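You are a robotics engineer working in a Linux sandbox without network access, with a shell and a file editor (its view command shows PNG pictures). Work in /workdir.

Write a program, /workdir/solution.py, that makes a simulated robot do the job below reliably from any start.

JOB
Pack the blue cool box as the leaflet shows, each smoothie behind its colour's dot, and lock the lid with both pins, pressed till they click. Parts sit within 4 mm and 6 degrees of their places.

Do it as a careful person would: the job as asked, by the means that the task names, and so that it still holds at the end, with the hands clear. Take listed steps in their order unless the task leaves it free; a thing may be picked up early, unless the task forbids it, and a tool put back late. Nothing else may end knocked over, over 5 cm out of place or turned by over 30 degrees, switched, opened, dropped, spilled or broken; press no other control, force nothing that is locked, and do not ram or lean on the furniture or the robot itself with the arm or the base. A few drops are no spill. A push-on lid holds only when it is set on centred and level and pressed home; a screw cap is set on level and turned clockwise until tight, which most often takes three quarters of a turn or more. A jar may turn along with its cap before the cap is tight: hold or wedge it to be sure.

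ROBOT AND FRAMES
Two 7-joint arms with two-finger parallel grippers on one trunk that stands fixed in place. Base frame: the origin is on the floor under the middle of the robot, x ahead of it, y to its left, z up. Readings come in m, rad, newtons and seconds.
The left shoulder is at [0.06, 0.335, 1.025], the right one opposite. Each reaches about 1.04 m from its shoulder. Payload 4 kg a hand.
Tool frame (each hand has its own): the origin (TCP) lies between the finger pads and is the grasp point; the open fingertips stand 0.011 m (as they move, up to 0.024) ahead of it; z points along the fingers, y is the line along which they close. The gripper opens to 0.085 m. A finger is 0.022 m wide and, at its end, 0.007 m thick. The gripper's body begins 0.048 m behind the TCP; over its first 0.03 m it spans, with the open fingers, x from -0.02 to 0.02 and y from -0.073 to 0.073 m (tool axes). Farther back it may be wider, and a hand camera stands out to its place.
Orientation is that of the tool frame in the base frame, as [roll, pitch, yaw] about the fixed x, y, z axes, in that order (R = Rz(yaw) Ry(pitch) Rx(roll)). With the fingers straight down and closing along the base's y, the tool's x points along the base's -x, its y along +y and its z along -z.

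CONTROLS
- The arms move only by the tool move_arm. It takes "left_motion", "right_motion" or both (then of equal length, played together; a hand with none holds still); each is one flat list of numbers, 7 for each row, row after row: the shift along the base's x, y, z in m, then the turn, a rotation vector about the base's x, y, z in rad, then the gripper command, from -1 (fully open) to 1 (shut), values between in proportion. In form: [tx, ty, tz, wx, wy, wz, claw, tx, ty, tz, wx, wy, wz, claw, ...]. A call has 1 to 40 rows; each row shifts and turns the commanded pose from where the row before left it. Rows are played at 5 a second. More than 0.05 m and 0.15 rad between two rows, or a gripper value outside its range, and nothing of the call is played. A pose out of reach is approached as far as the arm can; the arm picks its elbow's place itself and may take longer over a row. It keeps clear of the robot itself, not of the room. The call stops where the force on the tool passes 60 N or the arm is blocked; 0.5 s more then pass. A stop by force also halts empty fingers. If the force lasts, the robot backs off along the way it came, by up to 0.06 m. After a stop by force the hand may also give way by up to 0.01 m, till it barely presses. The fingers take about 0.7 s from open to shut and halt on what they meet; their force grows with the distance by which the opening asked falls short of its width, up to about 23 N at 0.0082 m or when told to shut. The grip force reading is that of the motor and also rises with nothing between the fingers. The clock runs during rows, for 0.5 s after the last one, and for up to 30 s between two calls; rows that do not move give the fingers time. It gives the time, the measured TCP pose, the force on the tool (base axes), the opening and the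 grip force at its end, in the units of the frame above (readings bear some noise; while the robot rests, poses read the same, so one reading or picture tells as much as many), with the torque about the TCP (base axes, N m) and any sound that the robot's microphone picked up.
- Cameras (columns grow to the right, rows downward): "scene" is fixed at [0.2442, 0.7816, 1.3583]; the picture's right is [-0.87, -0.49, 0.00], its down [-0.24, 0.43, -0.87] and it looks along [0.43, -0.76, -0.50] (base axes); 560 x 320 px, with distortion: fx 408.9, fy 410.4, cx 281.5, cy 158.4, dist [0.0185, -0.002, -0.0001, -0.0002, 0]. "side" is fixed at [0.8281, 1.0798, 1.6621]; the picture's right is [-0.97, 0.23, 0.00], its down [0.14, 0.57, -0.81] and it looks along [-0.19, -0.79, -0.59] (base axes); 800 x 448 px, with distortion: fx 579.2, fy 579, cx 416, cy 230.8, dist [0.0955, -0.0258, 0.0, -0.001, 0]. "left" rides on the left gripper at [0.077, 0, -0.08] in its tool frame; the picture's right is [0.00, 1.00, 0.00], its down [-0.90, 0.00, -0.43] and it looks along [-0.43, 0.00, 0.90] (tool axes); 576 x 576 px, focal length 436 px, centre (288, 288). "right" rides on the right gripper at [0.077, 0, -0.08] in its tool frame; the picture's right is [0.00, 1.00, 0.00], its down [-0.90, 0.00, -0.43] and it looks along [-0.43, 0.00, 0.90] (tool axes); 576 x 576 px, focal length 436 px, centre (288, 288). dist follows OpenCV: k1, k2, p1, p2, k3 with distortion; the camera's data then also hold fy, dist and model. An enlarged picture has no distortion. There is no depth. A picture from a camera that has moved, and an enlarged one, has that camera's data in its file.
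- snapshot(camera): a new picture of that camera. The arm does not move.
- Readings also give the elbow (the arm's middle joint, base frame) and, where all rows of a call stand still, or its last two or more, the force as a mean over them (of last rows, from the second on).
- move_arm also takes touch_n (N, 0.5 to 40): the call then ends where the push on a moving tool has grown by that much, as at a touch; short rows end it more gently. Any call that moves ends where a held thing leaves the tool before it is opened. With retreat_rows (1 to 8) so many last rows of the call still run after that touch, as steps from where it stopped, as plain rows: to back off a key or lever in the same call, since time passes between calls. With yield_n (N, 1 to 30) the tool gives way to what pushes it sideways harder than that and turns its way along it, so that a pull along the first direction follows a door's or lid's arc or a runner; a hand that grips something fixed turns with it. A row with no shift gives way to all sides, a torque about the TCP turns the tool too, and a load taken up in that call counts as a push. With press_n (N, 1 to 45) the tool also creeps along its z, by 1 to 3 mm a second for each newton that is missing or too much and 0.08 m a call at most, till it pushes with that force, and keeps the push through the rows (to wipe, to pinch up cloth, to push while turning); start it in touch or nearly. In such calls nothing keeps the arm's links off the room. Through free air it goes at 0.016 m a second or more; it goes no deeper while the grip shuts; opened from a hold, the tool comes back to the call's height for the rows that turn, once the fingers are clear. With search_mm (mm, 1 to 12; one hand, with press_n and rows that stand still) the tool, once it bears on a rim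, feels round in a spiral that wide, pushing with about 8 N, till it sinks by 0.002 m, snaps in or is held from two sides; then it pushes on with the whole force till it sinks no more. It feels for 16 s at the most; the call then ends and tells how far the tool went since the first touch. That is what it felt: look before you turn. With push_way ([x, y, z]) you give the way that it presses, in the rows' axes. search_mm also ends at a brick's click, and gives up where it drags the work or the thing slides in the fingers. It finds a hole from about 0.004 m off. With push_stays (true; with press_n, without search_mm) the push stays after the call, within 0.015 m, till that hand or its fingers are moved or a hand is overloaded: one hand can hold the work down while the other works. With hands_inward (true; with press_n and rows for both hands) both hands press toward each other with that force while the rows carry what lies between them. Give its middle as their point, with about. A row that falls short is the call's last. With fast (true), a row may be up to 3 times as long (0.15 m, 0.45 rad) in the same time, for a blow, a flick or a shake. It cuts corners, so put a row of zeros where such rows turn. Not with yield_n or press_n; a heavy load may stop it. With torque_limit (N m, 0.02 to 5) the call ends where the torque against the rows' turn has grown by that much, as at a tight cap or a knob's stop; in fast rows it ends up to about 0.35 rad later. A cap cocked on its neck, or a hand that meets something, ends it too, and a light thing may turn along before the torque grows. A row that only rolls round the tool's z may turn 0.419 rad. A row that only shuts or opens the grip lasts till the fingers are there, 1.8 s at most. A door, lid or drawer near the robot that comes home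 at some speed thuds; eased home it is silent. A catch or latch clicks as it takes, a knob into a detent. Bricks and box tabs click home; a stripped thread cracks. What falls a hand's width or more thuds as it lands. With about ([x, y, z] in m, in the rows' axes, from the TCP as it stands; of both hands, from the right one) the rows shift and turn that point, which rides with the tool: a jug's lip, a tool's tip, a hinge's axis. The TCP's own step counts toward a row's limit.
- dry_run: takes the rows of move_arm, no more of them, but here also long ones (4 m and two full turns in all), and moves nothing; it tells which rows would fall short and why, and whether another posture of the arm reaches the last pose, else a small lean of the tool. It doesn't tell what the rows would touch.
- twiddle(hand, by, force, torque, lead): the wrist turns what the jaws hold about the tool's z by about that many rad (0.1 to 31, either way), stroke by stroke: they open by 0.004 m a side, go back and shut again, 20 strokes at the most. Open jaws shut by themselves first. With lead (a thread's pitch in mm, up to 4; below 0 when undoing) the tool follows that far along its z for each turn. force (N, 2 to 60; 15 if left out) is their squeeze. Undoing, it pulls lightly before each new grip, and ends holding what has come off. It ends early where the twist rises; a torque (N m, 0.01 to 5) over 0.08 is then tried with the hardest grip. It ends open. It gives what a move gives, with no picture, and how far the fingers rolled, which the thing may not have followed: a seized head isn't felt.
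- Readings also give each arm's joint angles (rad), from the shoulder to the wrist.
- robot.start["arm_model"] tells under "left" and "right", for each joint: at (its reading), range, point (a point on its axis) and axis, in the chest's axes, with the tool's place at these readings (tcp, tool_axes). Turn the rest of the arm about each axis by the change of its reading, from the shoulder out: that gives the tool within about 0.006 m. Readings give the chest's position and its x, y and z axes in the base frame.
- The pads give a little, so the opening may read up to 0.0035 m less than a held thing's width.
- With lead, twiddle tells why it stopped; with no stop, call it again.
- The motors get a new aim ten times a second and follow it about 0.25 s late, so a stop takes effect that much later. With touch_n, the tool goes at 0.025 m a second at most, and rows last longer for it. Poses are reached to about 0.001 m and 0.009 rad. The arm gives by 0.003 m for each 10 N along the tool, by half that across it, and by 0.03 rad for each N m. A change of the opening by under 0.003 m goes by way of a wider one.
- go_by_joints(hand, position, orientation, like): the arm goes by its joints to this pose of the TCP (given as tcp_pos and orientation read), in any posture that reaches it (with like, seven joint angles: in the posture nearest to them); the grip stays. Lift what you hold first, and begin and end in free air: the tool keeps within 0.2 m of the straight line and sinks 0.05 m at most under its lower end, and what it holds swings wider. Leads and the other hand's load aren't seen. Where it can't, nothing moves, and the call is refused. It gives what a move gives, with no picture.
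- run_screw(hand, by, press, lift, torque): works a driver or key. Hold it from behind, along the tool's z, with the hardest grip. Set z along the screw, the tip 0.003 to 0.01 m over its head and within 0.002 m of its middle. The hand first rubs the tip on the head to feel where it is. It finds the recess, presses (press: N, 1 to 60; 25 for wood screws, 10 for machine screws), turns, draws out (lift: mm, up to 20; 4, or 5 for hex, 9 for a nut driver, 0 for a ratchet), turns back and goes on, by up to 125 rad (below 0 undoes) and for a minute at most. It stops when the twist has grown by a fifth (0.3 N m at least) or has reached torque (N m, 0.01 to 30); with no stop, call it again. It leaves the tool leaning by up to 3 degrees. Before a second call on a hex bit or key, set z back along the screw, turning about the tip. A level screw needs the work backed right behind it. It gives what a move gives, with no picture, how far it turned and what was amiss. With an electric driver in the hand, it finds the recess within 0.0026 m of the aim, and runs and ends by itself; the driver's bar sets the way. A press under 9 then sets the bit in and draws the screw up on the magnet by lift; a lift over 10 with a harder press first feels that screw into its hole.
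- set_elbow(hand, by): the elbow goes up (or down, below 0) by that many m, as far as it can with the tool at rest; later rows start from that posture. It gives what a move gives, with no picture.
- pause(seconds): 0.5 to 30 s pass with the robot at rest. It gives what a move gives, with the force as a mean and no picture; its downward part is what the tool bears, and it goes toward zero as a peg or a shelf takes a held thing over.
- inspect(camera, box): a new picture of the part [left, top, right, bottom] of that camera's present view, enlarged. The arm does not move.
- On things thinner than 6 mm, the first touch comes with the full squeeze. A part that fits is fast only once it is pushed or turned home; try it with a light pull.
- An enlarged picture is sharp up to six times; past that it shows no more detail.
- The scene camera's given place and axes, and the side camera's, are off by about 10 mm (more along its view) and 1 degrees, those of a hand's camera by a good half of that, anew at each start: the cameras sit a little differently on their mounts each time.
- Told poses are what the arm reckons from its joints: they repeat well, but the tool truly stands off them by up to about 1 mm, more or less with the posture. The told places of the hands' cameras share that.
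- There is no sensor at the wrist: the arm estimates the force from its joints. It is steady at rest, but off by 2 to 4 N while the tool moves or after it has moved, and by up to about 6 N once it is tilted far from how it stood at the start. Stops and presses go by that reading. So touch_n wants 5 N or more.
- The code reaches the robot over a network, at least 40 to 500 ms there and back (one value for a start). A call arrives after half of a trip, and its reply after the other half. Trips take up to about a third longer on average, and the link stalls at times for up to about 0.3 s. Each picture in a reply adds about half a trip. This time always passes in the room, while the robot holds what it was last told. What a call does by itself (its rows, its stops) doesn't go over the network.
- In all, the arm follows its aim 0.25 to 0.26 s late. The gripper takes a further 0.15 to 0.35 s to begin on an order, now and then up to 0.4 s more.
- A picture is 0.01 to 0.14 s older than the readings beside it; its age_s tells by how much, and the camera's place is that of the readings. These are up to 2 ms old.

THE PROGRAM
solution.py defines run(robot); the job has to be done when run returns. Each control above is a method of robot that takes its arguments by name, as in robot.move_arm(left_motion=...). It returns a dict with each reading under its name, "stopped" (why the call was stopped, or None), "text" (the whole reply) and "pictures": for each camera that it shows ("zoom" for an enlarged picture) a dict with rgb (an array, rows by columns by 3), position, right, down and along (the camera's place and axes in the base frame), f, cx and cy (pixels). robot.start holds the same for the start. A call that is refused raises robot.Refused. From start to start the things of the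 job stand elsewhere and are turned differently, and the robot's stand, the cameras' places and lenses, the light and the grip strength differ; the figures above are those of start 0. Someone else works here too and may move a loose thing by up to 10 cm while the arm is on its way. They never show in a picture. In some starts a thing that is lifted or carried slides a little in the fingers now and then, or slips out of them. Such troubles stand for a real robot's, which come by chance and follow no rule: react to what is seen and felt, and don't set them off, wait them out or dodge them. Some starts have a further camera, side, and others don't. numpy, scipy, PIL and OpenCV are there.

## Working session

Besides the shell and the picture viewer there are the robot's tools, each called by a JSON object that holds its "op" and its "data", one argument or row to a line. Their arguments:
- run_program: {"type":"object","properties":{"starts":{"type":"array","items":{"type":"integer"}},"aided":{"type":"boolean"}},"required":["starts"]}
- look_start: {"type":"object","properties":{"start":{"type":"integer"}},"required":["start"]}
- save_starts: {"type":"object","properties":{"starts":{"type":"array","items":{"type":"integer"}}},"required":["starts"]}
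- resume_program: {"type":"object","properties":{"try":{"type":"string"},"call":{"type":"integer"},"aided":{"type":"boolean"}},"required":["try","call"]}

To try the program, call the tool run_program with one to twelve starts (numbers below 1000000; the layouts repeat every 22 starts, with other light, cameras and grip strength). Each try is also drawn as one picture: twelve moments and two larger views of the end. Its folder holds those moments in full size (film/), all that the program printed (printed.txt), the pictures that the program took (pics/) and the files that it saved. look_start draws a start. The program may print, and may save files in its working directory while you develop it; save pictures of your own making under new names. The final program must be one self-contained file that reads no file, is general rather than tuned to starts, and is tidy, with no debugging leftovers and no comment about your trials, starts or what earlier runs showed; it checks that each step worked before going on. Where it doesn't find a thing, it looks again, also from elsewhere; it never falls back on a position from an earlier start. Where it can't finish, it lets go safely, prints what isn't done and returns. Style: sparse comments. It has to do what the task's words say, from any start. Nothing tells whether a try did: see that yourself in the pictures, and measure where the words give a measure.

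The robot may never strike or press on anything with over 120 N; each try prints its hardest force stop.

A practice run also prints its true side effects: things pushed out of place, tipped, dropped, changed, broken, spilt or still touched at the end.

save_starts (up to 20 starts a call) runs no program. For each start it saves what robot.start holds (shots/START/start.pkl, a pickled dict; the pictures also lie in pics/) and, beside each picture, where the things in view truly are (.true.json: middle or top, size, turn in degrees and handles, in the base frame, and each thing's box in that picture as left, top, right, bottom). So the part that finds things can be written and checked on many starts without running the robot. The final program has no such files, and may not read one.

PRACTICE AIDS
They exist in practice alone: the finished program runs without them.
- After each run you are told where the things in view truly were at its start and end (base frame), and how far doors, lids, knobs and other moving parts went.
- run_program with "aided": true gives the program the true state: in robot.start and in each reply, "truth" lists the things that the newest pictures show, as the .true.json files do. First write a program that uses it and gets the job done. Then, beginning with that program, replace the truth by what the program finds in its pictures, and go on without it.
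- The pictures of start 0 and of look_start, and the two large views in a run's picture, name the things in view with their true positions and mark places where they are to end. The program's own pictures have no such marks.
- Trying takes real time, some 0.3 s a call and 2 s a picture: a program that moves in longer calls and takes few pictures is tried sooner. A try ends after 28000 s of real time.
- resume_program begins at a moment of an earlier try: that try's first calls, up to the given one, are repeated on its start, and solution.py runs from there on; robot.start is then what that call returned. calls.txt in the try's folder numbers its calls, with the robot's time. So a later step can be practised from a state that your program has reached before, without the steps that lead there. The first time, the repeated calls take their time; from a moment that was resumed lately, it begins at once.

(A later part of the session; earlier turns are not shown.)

{"op": "run_program", "data": {
  "starts": [1,2,3,4,5,7,8,10,11,15,16,21],
  "aided": true
}}

```text
start 1: the program ran to its end; ended at 536 s after 293 calls; force stops 0; side effects: none; picture: runs/007_start1/film.png
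truly, at the start (base frame, m): blue cool box middle [0.818, -0.033, 0.801], turned -93.0 degrees; short divider middle [0.598, 0.343, 0.785], turned -94.0 degrees; short divider middle [0.589, 0.207, 0.785], turned -94.0 degrees; long divider middle [0.548, 0.278, 0.785], turned -94.0 degrees; ice pack middle [0.649, 0.34, 0.799], turned -4.0 degrees; ice pack middle [0.639, 0.204, 0.799], turned -4.0 degrees; green smoothie bottle middle [0.573, -0.25, 0.799], turned -84.0 degrees; green smoothie bottle middle [0.657, -0.241, 0.799], turned -84.0 degrees; yellow smoothie bottle middle [0.582, -0.334, 0.799], turned -84.0 degrees; yellow smoothie bottle middle [0.666, -0.325, 0.799], turned -84.0 degrees; purple smoothie bottle middle [0.591, -0.419, 0.799], turned -84.0 degrees; purple smoothie bottle middle [0.675, -0.41, 0.799], turned -84.0 degrees; cool box lid middle [0.776, 0.263, 0.772], turned -94.0 degrees; locking pin middle [0.76, -0.258, 0.766], turned -84.0 degrees; locking pin middle [0.767, -0.328, 0.766], turned -84.0 degrees; cream packing board middle [0.696, -0.325, 0.751], turned -84.0 degrees
truly, at the end (base frame, m): blue cool box middle [0.586, -0.021, 0.801], turned -90.0 degrees; short divider middle [0.585, 0.005, 0.79], turned -180.0 degrees; short divider middle [0.585, -0.047, 0.79], turned -180.0 degrees; long divider middle [0.585, -0.02, 0.79], turned -90.0 degrees; ice pack middle [0.585, 0.073, 0.804], turned -90.0 degrees; ice pack middle [0.585, -0.116, 0.804], turned -90.0 degrees; green smoothie bottle middle [0.559, 0.032, 0.804], turned -83.0 degrees; green smoothie bottle middle [0.612, 0.032, 0.804], turned -84.0 degrees; yellow smoothie bottle middle [0.559, -0.022, 0.804], turned -83.0 degrees; yellow smoothie bottle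 middle [0.613, -0.022, 0.804], turned -83.0 degrees; purple smoothie bottle middle [0.559, -0.075, 0.804], turned -83.0 degrees; purple smoothie bottle middle [0.61, -0.075, 0.804], turned -83.0 degrees; cool box lid middle [0.585, -0.022, 0.881], turned -90.0 degrees; locking pin middle [0.511, -0.021, 0.867], turned -84.0 degrees; locking pin middle [0.659, -0.021, 0.867], turned -77.0 degrees; yellow packing board middle [0.694, 0.268, 0.751], turned -94.0 degrees
                                                                                                                                                                                                                                                                                                                                                                                                                                                                                                                                                                                                                                                                                                                                                                                                                                                                                                                                                                                                                                                                                                                                                                                                                                                                                                                                                                                                                                                                                                                                                                                                                                                                                                                                                                                                                                                                                                                                                                                                       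                                                                                                                                                                                                                                                                                                                                                                                                                                                                                                                                                                                         end

start 2: the program ran to its end; ended at 481 s after 293 calls; force stops 0; side effects: none; picture: runs/007_start2/film.png
truly, at the start (base frame, m): blue cool box middle [0.808, -0.024, 0.801], turned -89.0 degrees; short divider middle [0.592, 0.34, 0.785], turned -95.0 degrees; short divider middle [0.582, 0.204, 0.785], turned -95.0 degrees; long divider middle [0.542, 0.275, 0.785], turned -95.0 degrees; ice pack middle [0.643, 0.336, 0.799], turned -5.0 degrees; ice pack middle [0.632, 0.2, 0.799], turned -5.0 degrees; green smoothie bottle middle [0.579, -0.252, 0.799], turned -84.0 degrees; green smoothie bottle middle [0.663, -0.243, 0.799], turned -84.0 degrees; yellow smoothie bottle middle [0.589, -0.337, 0.799], turned -84.0 degrees; yellow smoothie bottle middle [0.673, -0.327, 0.799], turned -84.0 degrees; purple smoothie bottle middle [0.598, -0.421, 0.799], turned -84.0 degrees; purple smoothie bottle middle [0.682, -0.412, 0.799], turned -84.0 degrees; cool box lid middle [0.769, 0.257, 0.772], turned -95.0 degrees; locking pin middle [0.766, -0.26, 0.766], turned -84.0 degrees; locking pin middle [0.774, -0.329, 0.766], turned -84.0 degrees; yellow packing board middle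 [0.688, 0.264, 0.751], turned -95.0 degrees
truly, at the end (base frame, m): blue cool box middle [0.589, -0.02, 0.801], turned -90.0 degrees; short divider middle [0.588, 0.007, 0.79], turned -180.0 degrees; short divider middle [0.588, -0.045, 0.79], turned -180.0 degrees; long divider middle [0.588, -0.019, 0.79], turned -89.0 degrees; ice pack middle [0.588, 0.073, 0.804], turned -90.0 degrees; ice pack middle [0.589, -0.114, 0.804], turned -90.0 degrees; green smoothie bottle middle [0.563, 0.032, 0.804], turned -83.0 degrees; green smoothie bottle middle [0.614, 0.035, 0.804], turned -83.0 degrees; yellow smoothie bottle middle [0.562, -0.021, 0.804], turned -83.0 degrees; yellow smoothie bottle middle [0.616, -0.02, 0.804], turned -83.0 degrees; purple smoothie bottle middle [0.562, -0.072, 0.804], turned -83.0 degrees; purple smoothie bottle middle [0.616, -0.073, 0.804], turned -83.0 degrees; cool box lid middle [0.589, -0.02, 0.881], turned -90.0 degrees; locking pin middle [0.515, -0.021, 0.867], turned -83.0 degrees; locking pin middle [0.663, -0.02, 0.867], turned -83.0 degrees; yellow packing board middle [0.688, 0.264, 0.751], turned -95.0 degrees
                                                                                                                                                                                                                                                                                                                                                                                                                                                                                                                                                                                                                                                                                                                                                                                                                                                                                                                                                                                                                                                                                                                                                                                                                                                                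                                                                                                                                                                                                                                                                                                                                                                                                                                                                                                                                                                                                                                                                                                                                                                                                                                                                                                                                                                                                                                                                                                                                                                                                                                                                                                                                end

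start 3: the program ran to its end; ended at 443 s after 280 calls; force stops 0; side effects: none; picture: runs/007_start3/film.png
truly, at the start (base frame, m): blue cool box middle [0.784, 0.002, 0.801], turned -95.0 degrees; short divider middle [0.608, 0.361, 0.785], turned -91.0 degrees; short divider middle [0.604, 0.225, 0.785], turned -91.0 degrees; long divider middle [0.561, 0.294, 0.785], turned -91.0 degrees; ice pack middle [0.659, 0.359, 0.799], turned -1.0 degrees; ice pack middle [0.655, 0.224, 0.799], turned -1.0 degrees; green smoothie bottle middle [0.588, -0.224, 0.799], turned -93.0 degrees; green smoothie bottle middle [0.673, -0.228, 0.799], turned -93.0 degrees; yellow smoothie bottle middle [0.584, -0.309, 0.799], turned -93.0 degrees; yellow smoothie bottle middle [0.669, -0.313, 0.799], turned -93.0 degrees; purple smoothie bottle middle [0.58, -0.394, 0.799], turned -93.0 degrees; purple smoothie bottle middle [0.665, -0.397, 0.799], turned -93.0 degrees; cool box lid middle [0.789, 0.288, 0.772], turned -91.0 degrees; locking pin middle [0.772, -0.26, 0.766], turned -93.0 degrees; locking pin middle [0.768, -0.33, 0.766], turned -93.0 degrees; yellow packing board middle [0.707, 0.29, 0.751], turned -91.0 degrees
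truly, at the end (base frame, m): blue cool box middle [0.59, -0.02, 0.801], turned -90.0 degrees; short divider middle [0.591, 0.027, 0.754], turned 84.0 degrees; short divider middle [0.59, -0.046, 0.79], turned 180.0 degrees; long divider middle [0.59, -0.019, 0.793], turned -90.0 degrees; ice pack middle [0.591, 0.075, 0.807], turned -90.0 degrees; ice pack middle [0.642, 0.224, 0.799], turned 15.0 degrees; green smoothie bottle middle [0.564, 0.034, 0.807], turned -93.0 degrees; green smoothie bottle middle [0.617, 0.034, 0.807], turned -93.0 degrees; yellow smoothie bottle middle [0.565, -0.02, 0.807], turned -93.0 degrees; yellow smoothie bottle middle [0.67, -0.313, 0.799], turned -95.0 degrees; purple smoothie bottle middle [0.564, -0.072, 0.804], turned -94.0 degrees; purple smoothie bottle middle [0.617, -0.074, 0.804], turned -93.0 degrees; cool box lid middle [0.59, -0.021, 0.882], turned -90.0 degrees; locking pin middle [0.516, -0.019, 0.868], turned -105.0 degrees; locking pin middle [0.665, -0.02, 0.868], turned -93.0 degrees; cream packing board middle [0.699, -0.317, 0.751], turned -93.0 degrees
                                                                                                                                                                                                                                                                                                                                                                                                                                                                                                                                                                                                                                                                                                                                                                                                                                                                                                                                                                                                                                                                                                                                                                                                                                                                                                                   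                                                                                                                                                                                                                                                                                                                                                                                                                                                                                                                                                                                                                                                                                                                                                                                                                                                                                                                                                                                                                                                                                                                                                                                                                                                                             end

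start 4: the program ran to its end; ended at 546 s after 293 calls; force stops 0; side effects: none; picture: runs/007_start4/film.png
truly, at the start (base frame, m): blue cool box middle [0.79, -0.024, 0.801], turned -89.0 degrees; short divider middle [0.585, 0.326, 0.785], turned -92.0 degrees; short divider middle [0.581, 0.19, 0.785], turned -92.0 degrees; long divider middle [0.538, 0.26, 0.785], turned -92.0 degrees; ice pack middle [0.636, 0.325, 0.799], turned -2.0 degrees; ice pack middle [0.631, 0.189, 0.799], turned -2.0 degrees; green smoothie bottle middle [0.595, -0.241, 0.799], turned -88.0 degrees; green smoothie bottle middle [0.679, -0.238, 0.799], turned -88.0 degrees; yellow smoothie bottle middle [0.598, -0.326, 0.799], turned -88.0 degrees; yellow smoothie bottle middle [0.683, -0.323, 0.799], turned -88.0 degrees; purple smoothie bottle middle [0.601, -0.411, 0.799], turned -88.0 degrees; purple smoothie bottle middle [0.686, -0.408, 0.799], turned -88.0 degrees; cool box lid middle [0.765, 0.252, 0.772], turned -92.0 degrees; locking pin middle [0.781, -0.262, 0.766], turned -88.0 degrees; locking pin middle [0.783, -0.332, 0.766], turned -88.0 degrees; cream packing board middle [0.713, -0.324, 0.751], turned -88.0 degrees
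truly, at the end (base frame, m): blue cool box middle [0.586, -0.019, 0.801], turned -90.0 degrees; short divider middle [0.587, 0.007, 0.79], turned 180.0 degrees; short divider middle [0.587, -0.045, 0.79], turned 180.0 degrees; long divider middle [0.586, -0.019, 0.79], turned -89.0 degrees; ice pack middle [0.587, 0.076, 0.804], turned -90.0 degrees; ice pack middle [0.587, -0.113, 0.804], turned -90.0 degrees; green smoothie bottle middle [0.56, 0.035, 0.804], turned -88.0 degrees; green smoothie bottle middle [0.614, 0.035, 0.804], turned -87.0 degrees; yellow smoothie bottle middle [0.561, -0.018, 0.804], turned -88.0 degrees; yellow smoothie bottle middle [0.614, -0.018, 0.804], turned -88.0 degrees; purple smoothie bottle middle [0.562, -0.072, 0.804], turned -88.0 degrees; purple smoothie bottle middle [0.614, -0.072, 0.804], turned -88.0 degrees; cool box lid middle [0.587, -0.018, 0.881], turned -90.0 degrees; locking pin middle [0.512, -0.018, 0.867], turned -87.0 degrees; locking pin middle [0.661, -0.018, 0.867], turned -87.0 degrees; yellow packing board middle [0.684, 0.255, 0.751], turned -92.0 degrees
                                                                                                                                                                                                                                                                                                                                                                                                                                                                                                                                                                                                                                                                                                                                                                                                                                                                                                                                                                                                                                                                                                                                                                                                                                                                                                            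                                                                                                                                                                                                                                                                                                                                                                                                                                                                                                                                                                                                                                                                                                                                                                                                                                                                                                                                                                                                                                                                                                                                                                                                                                                                                    end

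start 5: the program ran to its end; ended at 490 s after 288 calls; force stops 0; side effects: none; picture: runs/007_start5/film.png
truly, at the start (base frame, m): blue cool box middle [0.822, -0.034, 0.801], turned -90.0 degrees; short divider middle [0.614, 0.347, 0.785], turned -97.0 degrees; short divider middle [0.596, 0.212, 0.785], turned -97.0 degrees; long divider middle [0.561, 0.285, 0.785], turned -97.0 degrees; ice pack middle [0.664, 0.34, 0.799], turned -7.0 degrees; ice pack middle [0.647, 0.205, 0.799], turned -7.0 degrees; green smoothie bottle middle [0.571, -0.273, 0.799], turned -80.0 degrees; green smoothie bottle middle [0.655, -0.258, 0.799], turned -80.0 degrees; yellow smoothie bottle middle [0.586, -0.357, 0.799], turned -80.0 degrees; yellow smoothie bottle middle [0.67, -0.342, 0.799], turned -80.0 degrees; purple smoothie bottle middle [0.601, -0.44, 0.799], turned -80.0 degrees; purple smoothie bottle middle [0.685, -0.425, 0.799], turned -80.0 degrees; cool box lid middle [0.787, 0.256, 0.772], turned -97.0 degrees; locking pin middle [0.758, -0.268, 0.766], turned -80.0 degrees; locking pin middle [0.771, -0.337, 0.766], turned -80.0 degrees
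truly, at the end (base frame, m): blue cool box middle [0.571, -0.025, 0.801], turned -89.0 degrees; short divider middle [0.57, 0.002, 0.79], turned -179.0 degrees; short divider middle [0.571, -0.05, 0.79], turned -179.0 degrees; long divider middle [0.571, -0.025, 0.79], turned -89.0 degrees; ice pack middle [0.57, 0.067, 0.804], turned -89.0 degrees; ice pack middle [0.573, -0.119, 0.804], turned -89.0 degrees; green smoothie bottle middle [0.544, 0.028, 0.804], turned -78.0 degrees; green smoothie bottle middle [0.597, 0.029, 0.804], turned -78.0 degrees; yellow smoothie bottle middle [0.546, -0.025, 0.804], turned -78.0 degrees; yellow smoothie bottle middle [0.597, -0.025, 0.804], turned -78.0 degrees; purple smoothie bottle middle [0.547, -0.078, 0.804], turned -78.0 degrees; purple smoothie bottle middle [0.621, -0.293, 0.77], turned -125.0 degrees; cool box lid middle [0.572, -0.025, 0.881], turned -89.0 degrees; locking pin middle [0.497, -0.026, 0.867], turned -78.0 degrees; locking pin middle [0.645, -0.024, 0.867], turned -79.0 degrees; yellow packing board middle [0.705, 0.266, 0.751], turned -97.0 degrees
                                                                                                                                                                                                                                                                                                                                                                                                                                                                                                                                                                                                                                                                                                                                                                                                                                                                                                                                                                                                                                                                                                                                                                                                                                                                                                            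                                                                                                                                                                                                                                                                                                                                                                                                                                                                                                                                                                                                                                                                                                                                                                                                                                                                                                                                                                                                                                                                                                                                                                                                                                                                                    end

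start 7: the program ran to its end; ended at 459 s after 277 calls; force stops 0; side effects: none; picture: runs/007_start7/film.png
truly, at the start (base frame, m): blue cool box middle [0.752, -0.015, 0.801], turned -113.0 degrees; short divider middle [0.593, 0.361, 0.785], turned -89.0 degrees; short divider middle [0.595, 0.225, 0.785], turned -89.0 degrees; long divider middle [0.549, 0.292, 0.785], turned -89.0 degrees; ice pack middle [0.644, 0.362, 0.799], turned 1.0 degrees; ice pack middle [0.646, 0.226, 0.799], turned 1.0 degrees; green smoothie bottle middle [0.601, -0.242, 0.799], turned -87.0 degrees; green smoothie bottle middle [0.686, -0.238, 0.799], turned -87.0 degrees; yellow smoothie bottle middle [0.605, -0.327, 0.799], turned -87.0 degrees; yellow smoothie bottle middle [0.69, -0.323, 0.799], turned -87.0 degrees; purple smoothie bottle middle [0.609, -0.412, 0.799], turned -87.0 degrees; purple smoothie bottle middle [0.694, -0.408, 0.799], turned -87.0 degrees; cool box lid middle [0.777, 0.297, 0.772], turned -89.0 degrees; locking pin middle [0.787, -0.261, 0.766], turned -87.0 degrees; locking pin middle [0.791, -0.331, 0.766], turned -87.0 degrees; yellow packing board middle [0.695, 0.295, 0.751], turned -89.0 degrees
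truly, at the end (base frame, m): blue cool box middle [0.584, -0.022, 0.801], turned -90.0 degrees; short divider middle [0.584, 0.004, 0.79], turned -180.0 degrees; short divider middle [0.584, -0.048, 0.79], turned -180.0 degrees; long divider middle [0.584, -0.022, 0.79], turned -90.0 degrees; ice pack middle [0.584, 0.072, 0.804], turned -90.0 degrees; ice pack middle [0.584, -0.116, 0.804], turned -90.0 degrees; green smoothie bottle middle [0.557, 0.031, 0.804], turned -86.0 degrees; green smoothie bottle middle [0.61, 0.032, 0.804], turned -87.0 degrees; yellow smoothie bottle middle [0.558, -0.021, 0.804], turned -83.0 degrees; yellow smoothie bottle middle [0.611, -0.022, 0.804], turned -86.0 degrees; purple smoothie bottle middle [0.558, -0.076, 0.804], turned -87.0 degrees; purple smoothie bottle middle [0.632, -0.409, 0.77], turned -89.0 degrees; cool box lid middle [0.715, 0.295, 0.772], turned -90.0 degrees; locking pin middle [0.723, -0.18, 0.751], turned 31.0 degrees; locking pin middle [0.658, -0.021, 0.86], turned -86.0 degrees; cream packing board middle [0.72, -0.324, 0.751], turned -87.0 degrees
                                                                                                                                                                                                                                                                                                                                                                                                                                                                                                                                                                                                                                                                                                                                                                                                                                                                                                                                                                                                                                                                                                                                                                                                                                                                                                                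                                                                                                                                                                                                                                                                                                                                                                                                                                                                                                                                                                                                                                                                                                                                                                                                                                                                                                                                                                                                                                                                                                                                                                                                                                                                                end

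start 8: the program ran to its end; ended at 529 s after 290 calls; force stops 0; side effects: none; picture: runs/007_start8/film.png
truly, at the start (base frame, m): blue cool box middle [0.801, 0.018, 0.801], turned -85.0 degrees; short divider middle [0.591, 0.375, 0.785], turned -89.0 degrees; short divider middle [0.593, 0.239, 0.785], turned -89.0 degrees; long divider middle [0.547, 0.306, 0.785], turned -89.0 degrees; ice pack middle [0.642, 0.376, 0.799], turned 1.0 degrees; ice pack middle [0.644, 0.24, 0.799], turned 1.0 degrees; green smoothie bottle middle [0.571, -0.236, 0.799], turned -87.0 degrees; green smoothie bottle middle [0.656, -0.232, 0.799], turned -87.0 degrees; yellow smoothie bottle middle [0.574, -0.321, 0.799], turned -87.0 degrees; yellow smoothie bottle middle [0.659, -0.317, 0.799], turned -87.0 degrees; purple smoothie bottle middle [0.578, -0.406, 0.799], turned -87.0 degrees; purple smoothie bottle middle [0.663, -0.402, 0.799], turned -87.0 degrees; cool box lid middle [0.775, 0.31, 0.772], turned -89.0 degrees; locking pin middle [0.757, -0.256, 0.766], turned -87.0 degrees; locking pin middle [0.76, -0.326, 0.766], turned -87.0 degrees; yellow packing board middle [0.693, 0.308, 0.751], turned -89.0 degrees
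truly, at the end (base frame, m): blue cool box middle [0.584, -0.018, 0.801], turned -90.0 degrees; short divider middle [0.583, -0.009, 0.757], turned 93.0 degrees; short divider middle [0.588, -0.064, 0.754], turned 88.0 degrees; long divider middle [0.593, -0.018, 0.76], turned -90.0 degrees; ice pack middle [0.585, 0.074, 0.804], turned -90.0 degrees; ice pack middle [0.586, -0.111, 0.807], turned -90.0 degrees; green smoothie bottle middle [0.555, 0.036, 0.812], turned -87.0 degrees; green smoothie bottle middle [0.608, 0.039, 0.812], turned -86.0 degrees; yellow smoothie bottle middle [0.554, -0.016, 0.813], turned -83.0 degrees; yellow smoothie bottle middle [0.61, -0.019, 0.813], turned -87.0 degrees; purple smoothie bottle middle [0.557, -0.069, 0.813], turned -86.0 degrees; purple smoothie bottle middle [0.61, -0.072, 0.813], turned -87.0 degrees; cool box lid middle [0.586, -0.008, 0.893], turned -83.0 degrees; locking pin middle [0.512, -0.018, 0.888], turned -87.0 degrees; locking pin middle [0.659, -0.019, 0.869], turned -88.0 degrees; cream packing board middle [0.689, -0.319, 0.751], turned -87.0 degrees
                                                                                                                                                                                                                                                                                                                                                                                                                                                                                                                                                                                                                                                                                                                                                                                                                                                                                                                                                                                                                                                                                                                                                                                                                                                                                                            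                                                                                                                                                                                                                                                                                                                                                                                                                                                                                                                                                                                                                                                                                                                                                                                                                                                                                                                                                                                                                                                                                                                                                                                                                                                                                    end

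start 10: the program ran to its end; ended at 581 s after 282 calls; force stops 0; side effects: cb long on the floor; picture: runs/007_start10/film.png
truly, at the start (base frame, m): blue cool box middle [0.752, -0.014, 0.801], turned -84.0 degrees; short divider middle [0.588, 0.341, 0.785], turned -84.0 degrees; short divider middle [0.602, 0.205, 0.785], turned -84.0 degrees; long divider middle [0.55, 0.268, 0.785], turned -84.0 degrees; ice pack middle [0.639, 0.346, 0.799], turned 6.0 degrees; ice pack middle [0.652, 0.21, 0.799], turned 6.0 degrees; green smoothie bottle middle [0.608, -0.219, 0.799], turned -96.0 degrees; green smoothie bottle middle [0.693, -0.227, 0.799], turned -96.0 degrees; yellow smoothie bottle middle [0.6, -0.303, 0.799], turned -96.0 degrees; yellow smoothie bottle middle [0.685, -0.312, 0.799], turned -96.0 degrees; purple smoothie bottle middle [0.592, -0.388, 0.799], turned -96.0 degrees; purple smoothie bottle middle [0.676, -0.396, 0.799], turned -96.0 degrees; cool box lid middle [0.777, 0.291, 0.772], turned -84.0 degrees; locking pin middle [0.79, -0.265, 0.766], turned -96.0 degrees; locking pin middle [0.783, -0.335, 0.766], turned -96.0 degrees; yellow packing board middle [0.695, 0.283, 0.751], turned -84.0 degrees
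truly, at the end (base frame, m): blue cool box middle [0.585, -0.022, 0.801], turned -90.0 degrees; short divider middle [0.584, 0.004, 0.79], turned 180.0 degrees; short divider middle [0.604, 0.204, 0.785], turned -84.0 degrees; long divider middle [0.36, 0.135, 0.001], turned 114.0 degrees; ice pack middle [0.586, 0.072, 0.804], turned -91.0 degrees; ice pack middle [0.585, -0.117, 0.804], turned -90.0 degrees; green smoothie bottle middle [0.559, 0.032, 0.804], turned -95.0 degrees; green smoothie bottle middle [0.612, 0.03, 0.804], turned -95.0 degrees; yellow smoothie bottle middle [0.559, -0.023, 0.804], turned -96.0 degrees; yellow smoothie bottle middle [0.612, -0.023, 0.804], turned -96.0 degrees; purple smoothie bottle middle [0.558, -0.076, 0.804], turned -96.0 degrees; purple smoothie bottle middle [0.611, -0.076, 0.804], turned -96.0 degrees; cool box lid middle [0.586, -0.023, 0.881], turned -90.0 degrees; locking pin middle [0.511, -0.022, 0.867], turned -96.0 degrees; locking pin middle [0.659, -0.022, 0.867], turned -95.0 degrees; cream packing board middle [0.714, -0.318, 0.751], turned -96.0 degrees
                                                                                                                                                                                                                                                                                                                                                                                                                                                                                                                                                                                                                                                                                                                                                                                                                                                                                                                                                                                                                                                                                                                                                                                                                                                                                                             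                                                                                                                                                                                                                                                                                                                                                                                                                                                                                                                                                                                                                                                                                                                                                                                                                                                                                                                                                                                                                                                                                                                                                                                                                                                                                   end

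start 11: the program ran to its end; ended at 485 s after 294 calls; force stops 0; side effects: none; picture: runs/007_start11/film.png
truly, at the start (base frame, m): blue cool box middle [0.791, -0.023, 0.801], turned -79.0 degrees; short divider middle [0.613, 0.375, 0.785], turned -100.0 degrees; short divider middle [0.59, 0.241, 0.785], turned -100.0 degrees; long divider middle [0.557, 0.316, 0.785], turned -100.0 degrees; ice pack middle [0.663, 0.367, 0.799], turned -10.0 degrees; ice pack middle [0.64, 0.233, 0.799], turned -10.0 degrees; green smoothie bottle middle [0.569, -0.238, 0.799], turned -88.0 degrees; green smoothie bottle middle [0.654, -0.236, 0.799], turned -88.0 degrees; yellow smoothie bottle middle [0.571, -0.323, 0.799], turned -88.0 degrees; yellow smoothie bottle middle [0.656, -0.321, 0.799], turned -88.0 degrees; purple smoothie bottle middle [0.574, -0.408, 0.799], turned -88.0 degrees; purple smoothie bottle middle [0.659, -0.406, 0.799], turned -88.0 degrees; cool box lid middle [0.782, 0.277, 0.772], turned -100.0 degrees; locking pin middle [0.755, -0.261, 0.766], turned -88.0 degrees; locking pin middle [0.757, -0.331, 0.766], turned -88.0 degrees; yellow packing board middle [0.701, 0.291, 0.751], turned -100.0 degrees
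truly, at the end (base frame, m): blue cool box middle [0.584, -0.018, 0.801], turned -90.0 degrees; short divider middle [0.584, 0.008, 0.79], turned -180.0 degrees; short divider middle [0.584, -0.044, 0.79], turned -180.0 degrees; long divider middle [0.585, -0.018, 0.79], turned -90.0 degrees; ice pack middle [0.584, 0.075, 0.804], turned -90.0 degrees; ice pack middle [0.585, -0.113, 0.804], turned -89.0 degrees; green smoothie bottle middle [0.558, 0.035, 0.804], turned -87.0 degrees; green smoothie bottle middle [0.61, 0.033, 0.804], turned -88.0 degrees; yellow smoothie bottle middle [0.559, -0.019, 0.804], turned -88.0 degrees; yellow smoothie bottle middle [0.611, -0.019, 0.804], turned -88.0 degrees; purple smoothie bottle middle [0.559, -0.072, 0.804], turned -88.0 degrees; purple smoothie bottle middle [0.611, -0.071, 0.804], turned -88.0 degrees; cool box lid middle [0.584, -0.019, 0.881], turned -89.0 degrees; locking pin middle [0.51, -0.019, 0.867], turned -88.0 degrees; locking pin middle [0.658, -0.018, 0.867], turned -87.0 degrees; cream packing board middle [0.686, -0.323, 0.751], turned -88.0 degrees
                                                                                                                                                                                                                                                                                                                                                                                                                                                                                                                                                                                                                                                                                                                                                                                                                                                                                                                                                                                                                                                                                                                                                                                                                                                                                                           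                                                                                                                                                                                                                                                                                                                                                                                                                                                                                                                                                                                                                                                                                                                                                                                                                                                                                                                                                                                                                                                                                                                                                                                                                                                                                     end

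start 15: the program ran to its end; ended at 456 s after 287 calls; force stops 0; side effects: none; picture: runs/007_start15/film.png
truly, at the start (base frame, m): blue cool box middle [0.8, -0.039, 0.801], turned -90.0 degrees; short divider middle [0.576, 0.314, 0.785], turned -90.0 degrees; short divider middle [0.577, 0.178, 0.785], turned -90.0 degrees; long divider middle [0.531, 0.246, 0.785], turned -90.0 degrees; ice pack middle [0.627, 0.315, 0.799], turned 0.0 degrees; ice pack middle [0.628, 0.179, 0.799], turned 0.0 degrees; green smoothie bottle middle [0.583, -0.233, 0.799], turned -93.0 degrees; green smoothie bottle middle [0.668, -0.237, 0.799], turned -93.0 degrees; yellow smoothie bottle middle [0.579, -0.318, 0.799], turned -93.0 degrees; yellow smoothie bottle middle [0.664, -0.322, 0.799], turned -93.0 degrees; purple smoothie bottle middle [0.575, -0.403, 0.799], turned -93.0 degrees; purple smoothie bottle middle [0.659, -0.407, 0.799], turned -93.0 degrees; cool box lid middle [0.759, 0.248, 0.772], turned -90.0 degrees; locking pin middle [0.766, -0.27, 0.766], turned -93.0 degrees; locking pin middle [0.763, -0.34, 0.766], turned -93.0 degrees; yellow packing board middle [0.677, 0.247, 0.751], turned -90.0 degrees
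truly, at the end (base frame, m): blue cool box middle [0.585, -0.02, 0.801], turned -90.0 degrees; short divider middle [0.585, 0.007, 0.79], turned 180.0 degrees; short divider middle [0.579, 0.181, 0.785], turned -90.0 degrees; long divider middle [0.586, -0.019, 0.79], turned -90.0 degrees; ice pack middle [0.586, 0.075, 0.804], turned -90.0 degrees; ice pack middle [0.585, -0.114, 0.804], turned -90.0 degrees; green smoothie bottle middle [0.558, 0.033, 0.804], turned -96.0 degrees; green smoothie bottle middle [0.611, 0.032, 0.804], turned -93.0 degrees; yellow smoothie bottle middle [0.558, -0.02, 0.804], turned -93.0 degrees; yellow smoothie bottle middle [0.61, -0.021, 0.804], turned -93.0 degrees; purple smoothie bottle middle [0.559, -0.073, 0.804], turned -98.0 degrees; purple smoothie bottle middle [0.61, -0.073, 0.804], turned -93.0 degrees; cool box lid middle [0.585, -0.021, 0.881], turned -90.0 degrees; locking pin middle [0.511, -0.02, 0.867], turned -107.0 degrees; locking pin middle [0.659, -0.02, 0.867], turned -93.0 degrees; yellow packing board middle [0.677, 0.247, 0.751], turned -90.0 degrees
                                                                                                                                                                                                                                                                                                                                                                                                                                                                                                                                                                                                                                                                                                                                                                                                                                                                                                                                                                                                                                                                                                                                                                                                                                                                                                                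                                                                                                                                                                                                                                                                                                                                                                                                                                                                                                                                                                                                                                                                                                                                                                                                                                                                                                                                                                                                                                                                                                                                                                                                                                                                                end

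start 16: the program ran to its end; ended at 477 s after 293 calls; force stops 0; side effects: none; picture: runs/007_start16/film.png
truly, at the start (base frame, m): blue cool box middle [0.786, -0.045, 0.801], turned -87.0 degrees; short divider middle [0.604, 0.329, 0.785], turned -93.0 degrees; short divider middle [0.598, 0.193, 0.785], turned -93.0 degrees; long divider middle [0.556, 0.263, 0.785], turned -93.0 degrees; ice pack middle [0.655, 0.327, 0.799], turned -3.0 degrees; ice pack middle [0.649, 0.191, 0.799], turned -3.0 degrees; green smoothie bottle middle [0.594, -0.245, 0.799], turned -88.0 degrees; green smoothie bottle middle [0.679, -0.243, 0.799], turned -88.0 degrees; yellow smoothie bottle middle [0.597, -0.33, 0.799], turned -88.0 degrees; yellow smoothie bottle middle [0.682, -0.328, 0.799], turned -88.0 degrees; purple smoothie bottle middle [0.599, -0.415, 0.799], turned -88.0 degrees; purple smoothie bottle middle [0.684, -0.413, 0.799], turned -88.0 degrees; cool box lid middle [0.784, 0.253, 0.772], turned -93.0 degrees; locking pin middle [0.78, -0.268, 0.766], turned -88.0 degrees; locking pin middle [0.782, -0.338, 0.766], turned -88.0 degrees; yellow packing board middle [0.702, 0.256, 0.751], turned -93.0 degrees
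truly, at the end (base frame, m): blue cool box middle [0.589, -0.018, 0.801], turned -90.0 degrees; short divider middle [0.589, 0.008, 0.79], turned -180.0 degrees; short divider middle [0.589, -0.044, 0.79], turned -180.0 degrees; long divider middle [0.588, -0.018, 0.79], turned -90.0 degrees; ice pack middle [0.588, 0.076, 0.804], turned -90.0 degrees; ice pack middle [0.589, -0.112, 0.804], turned -90.0 degrees; green smoothie bottle middle [0.561, 0.036, 0.804], turned -88.0 degrees; green smoothie bottle middle [0.614, 0.036, 0.804], turned -88.0 degrees; yellow smoothie bottle middle [0.563, -0.017, 0.804], turned -87.0 degrees; yellow smoothie bottle middle [0.614, -0.016, 0.804], turned -87.0 degrees; purple smoothie bottle middle [0.563, -0.072, 0.804], turned -87.0 degrees; purple smoothie bottle middle [0.615, -0.069, 0.804], turned -88.0 degrees; cool box lid middle [0.588, -0.017, 0.881], turned -90.0 degrees; locking pin middle [0.515, -0.018, 0.867], turned -88.0 degrees; locking pin middle [0.663, -0.017, 0.867], turned -87.0 degrees; yellow packing board middle [0.702, 0.256, 0.751], turned -93.0 degrees
                                                                                                                                                                                                                                                                                                                                                                                                                                                                                                                                                                                                                                                                                                                                                                                                                                                                                                                                                                                                                                                                                                                                                                                                                                                                                                         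                                                                                                                                                                                                                                                                                                                                                                                                                                                                                                                                                                                                                                                                                                                                                                                                                                                                                                                                                                                                                                                                                                                                                                                                                                                                                       end

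start 21: the program ran to its end; ended at 559 s after 294 calls; force stops 0; side effects: none; picture: runs/007_start21/film.png
truly, at the start (base frame, m): blue cool box middle [0.784, -0.008, 0.801], turned -104.0 degrees; short divider middle [0.603, 0.355, 0.785], turned -87.0 degrees; short divider middle [0.611, 0.22, 0.785], turned -87.0 degrees; long divider middle [0.562, 0.285, 0.785], turned -87.0 degrees; ice pack middle [0.654, 0.358, 0.799], turned 3.0 degrees; ice pack middle [0.662, 0.223, 0.799], turned 3.0 degrees; green smoothie bottle middle [0.589, -0.261, 0.799], turned -83.0 degrees; green smoothie bottle middle [0.673, -0.251, 0.799], turned -83.0 degrees; yellow smoothie bottle middle [0.599, -0.346, 0.799], turned -83.0 degrees; yellow smoothie bottle middle [0.683, -0.336, 0.799], turned -83.0 degrees; purple smoothie bottle middle [0.609, -0.43, 0.799], turned -83.0 degrees; purple smoothie bottle middle [0.694, -0.42, 0.799], turned -83.0 degrees; cool box lid middle [0.789, 0.299, 0.772], turned -87.0 degrees; locking pin middle [0.776, -0.267, 0.766], turned -83.0 degrees; locking pin middle [0.784, -0.337, 0.766], turned -83.0 degrees; yellow packing board middle [0.708, 0.294, 0.751], turned -87.0 degrees
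truly, at the end (base frame, m): blue cool box middle [0.585, -0.021, 0.801], turned -90.0 degrees; short divider middle [0.586, 0.005, 0.79], turned 180.0 degrees; short divider middle [0.586, -0.047, 0.79], turned 180.0 degrees; long divider middle [0.585, -0.02, 0.79], turned -90.0 degrees; ice pack middle [0.587, 0.072, 0.804], turned -90.0 degrees; ice pack middle [0.586, -0.115, 0.804], turned -90.0 degrees; green smoothie bottle middle [0.559, 0.034, 0.804], turned -83.0 degrees; green smoothie bottle middle [0.614, 0.033, 0.804], turned -83.0 degrees; yellow smoothie bottle middle [0.559, -0.021, 0.804], turned -84.0 degrees; yellow smoothie bottle middle [0.612, -0.021, 0.804], turned -83.0 degrees; purple smoothie bottle middle [0.56, -0.074, 0.804], turned -83.0 degrees; purple smoothie bottle middle [0.612, -0.073, 0.804], turned -84.0 degrees; cool box lid middle [0.585, -0.021, 0.881], turned -90.0 degrees; locking pin middle [0.512, -0.02, 0.867], turned -83.0 degrees; locking pin middle [0.659, -0.02, 0.867], turned -78.0 degrees; yellow packing board middle [0.708, 0.294, 0.751], turned -87.0 degrees
                                                                                                                                                                                                                                                                                                                                                                                                                                                                                                                                                                                                                                                                                                                                                                                                                                                                                                                                                                                                                                                                                                                                                                                                                                                                                                               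                                                                                                                                                                                                                                                                                                                                                                                                                                                                                                                                                                                                                                                                                                                                                                                                                                                                                                                                                                                                                                                                                                                                                                                                                                                                                 end
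```

```bash
cd /workdir; for d in runs/007_*; do echo "## $d"; grep -e DEPTH $d/printed.txt | awk '{printf "%s ",$NF=="]"?$(NF-1):$NF}' | tr -d ']'; echo; grep -e MOVED -e LOST -e Error -e "out of reach" -e "^\[{" $d/printed.txt | cut -c1-420; grep -o "heard: [a-z, ]*" $d/printed.txt | tr '\n' ' '; done
```

```text
## runs/007_start1
2.9 1.8 2.8 2.7 2.2 0.5 0.2 0.6 0.3 0.1 0.5 1.2 2.3 2.7 
heard: snap heard: snap ## runs/007_start10
8.7 2. 1.8 0.3 0. 0.4 0. -0.2 -0.3 1. 3. 3.6 
LOST short divider
[{'name': 'short divider', 'centre': [0.588, 0.341, 0.785], 'size': [0.103, 0.003, 0.075], 'yaw': -84.0, 'tilt': 3, 'foot_top_z': [0.748, 0.823]}, {'name': 'short divider', 'centre': [0.604, 0.204, 0.785], 'size': [0.103, 0.003, 0.075], 'yaw': -84.0, 'tilt': 7, 'foot_top_z': [0.748, 0.823]}]
LOST long divider
[{'name': 'long divider', 'centre': [0.36, 0.135, 0.001], 'size': [0.155, 0.003, 0.075], 'yaw': 114.0, 'tilt': 90, 'foot_top_z': [0.0, 0.003]}]
heard: thud, thud heard: snap heard: snap ## runs/007_start11
1. 0.6 -0.5 0.1 0.1 -0.4 0.5 -0.1 -0.2 -0.2 0.2 -1.6 3. 3.1 
heard: snap heard: snap ## runs/007_start15
2.1 0.9 2.1 0.6 1.1 -0.3 0.3 0.1 0.9 0.3 3.8 4.3 
LOST short divider
[{'name': 'short divider', 'centre': [0.576, 0.314, 0.785], 'size': [0.103, 0.003, 0.075], 'yaw': -90.0, 'tilt': 3, 'foot_top_z': [0.748, 0.823]}, {'name': 'short divider', 'centre': [0.579, 0.181, 0.785], 'size': [0.103, 0.003, 0.075], 'yaw': -90.0, 'tilt': 7, 'foot_top_z': [0.748, 0.823]}]
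LOST ice pack
[{'name': 'ice pack', 'centre': [0.627, 0.315, 0.799], 'size': [0.02, 0.101, 0.102], 'yaw': 0.0, 'tilt': 0, 'foot_top_z': [0.748, 0.85]}, {'name': 'ice pack', 'centre': [0.585, -0.114, 0.804], 'size': [0.02, 0.101, 0.102], 'yaw': -90.0, 'tilt': 0, 'foot_top_z': [0.753, 0.855]}]
heard: snap heard: snap ## runs/007_start16
0.9 1.1 0.2 0.9 0.4 0.8 0.6 -0.1 0.1 0.7 1.1 0.1 3.6 5.5 
heard: snap heard: snap ## runs/007_start2
0.9 1. 1. 1.9 2.3 0. 1.1 -0.1 0.1 0.2 1.4 0.2 4. 4.1 
heard: snap heard: snap ## runs/007_start21
0.9 1.6 1. 1. 0.6 0.1 1.6 0.5 0. 1.4 0.8 -0.4 3.3 16.7 
heard: snap heard: snap ## runs/007_start3
1.8 108.5 4.3 3.6 2. 2.3 1.4 -1. -0.7 1. 2.5 2.7 
LOST ice pack
[{'name': 'ice pack', 'centre': [0.659, 0.359, 0.799], 'size': [0.02, 0.101, 0.102], 'yaw': -1.0, 'tilt': 0, 'foot_top_z': [0.748, 0.85]}, {'name': 'ice pack', 'centre': [0.659, 0.225, 0.799], 'size': [0.02, 0.101, 0.102], 'yaw': -2.0, 'tilt': 0, 'foot_top_z': [0.748, 0.85]}]
LOST yellow smoothie bottle
[{'name': 'yellow smoothie bottle', 'centre': [0.565, -0.02, 0.807], 'size': [0.044, 0.044, 0.102], 'yaw': -93.0, 'tilt': 0, 'foot_top_z': [0.756, 0.858]}, {'name': 'yellow smoothie bottle', 'centre': [0.67, -0.313, 0.799], 'size': [0.044, 0.044, 0.102], 'yaw': -95.0, 'tilt': 0, 'foot_top_z': [0.748, 0.85]}]
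heard: thud heard: snap heard: snap ## runs/007_start4
0.9 1.8 1. 0.7 0.9 0.5 0.9 0.7 0.4 0.3 1.3 -0.8 6.5 9.5 
heard: snap heard: snap ## runs/007_start5
7.8 1.4 1. 0.7 1.5 0.8 1.3 0.8 0.7 0.8 -0.9 3. 4.6 
   #8 l t 20.8 [0.7365, 0.0093, 1.0254] [3.074, -0.246, -0.194] F [1.5, 1.2, -0.3] gap 0.0852   ['left hand out of reach, approached as far as the arm can: row 12 (row 12: joint 4 at its end (1 is at the shoulder); short by 0.005 m and 0.105 rad)']
LOST purple smoothie bottle
[{'name': 'purple smoothie bottle', 'centre': [0.547, -0.078, 0.804], 'size': [0.044, 0.044, 0.102], 'yaw': -78.0, 'tilt': 0, 'foot_top_z': [0.753, 0.855]}, {'name': 'purple smoothie bottle', 'centre': [0.621, -0.293, 0.77], 'size': [0.044, 0.044, 0.102], 'yaw': -125.0, 'tilt': 90, 'foot_top_z': [0.743, 0.797]}]
heard: thud heard: snap heard: snap ## runs/007_start7
1.2 0.9 0.8 7.3 1.2 -0.3 -0.1 -0.5 -0.6 -0.5 3.2 
LOST purple smoothie bottle
[{'name': 'purple smoothie bottle', 'centre': [0.558, -0.076, 0.804], 'size': [0.044, 0.044, 0.102], 'yaw': -87.0, 'tilt': 0, 'foot_top_z': [0.753, 0.855]}, {'name': 'purple smoothie bottle', 'centre': [0.632, -0.409, 0.77], 'size': [0.044, 0.044, 0.102], 'yaw': -89.0, 'tilt': 90, 'foot_top_z': [0.744, 0.796]}]
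LOST cool box lid
[{'name': 'cool box lid', 'centre': [0.715, 0.295, 0.772], 'size': [0.232, 0.17, 0.048], 'yaw': -90.0, 'tilt': 0, 'foot_top_z': [0.748, 0.796]}]
LOST locking pin
[{'name': 'locking pin', 'centre': [0.723, -0.18, 0.751], 'size': [0.018, 0.018, 0.036], 'yaw': 31.0, 'tilt': 99, 'foot_top_z': [0.736, 0.766]}, {'name': 'locking pin', 'centre': [0.791, -0.331, 0.766], 'size': [0.018, 0.018, 0.036], 'yaw': -87.0, 'tilt': 0, 'foot_top_z': [0.748, 0.784]}]
heard: thud heard: thud heard: snap ## runs/007_start8
109.7 109.3 10.1 4.2 1.9 5. 5.3 7.3 6.9 6.3 6. 6.7 1.1 2.5 
```

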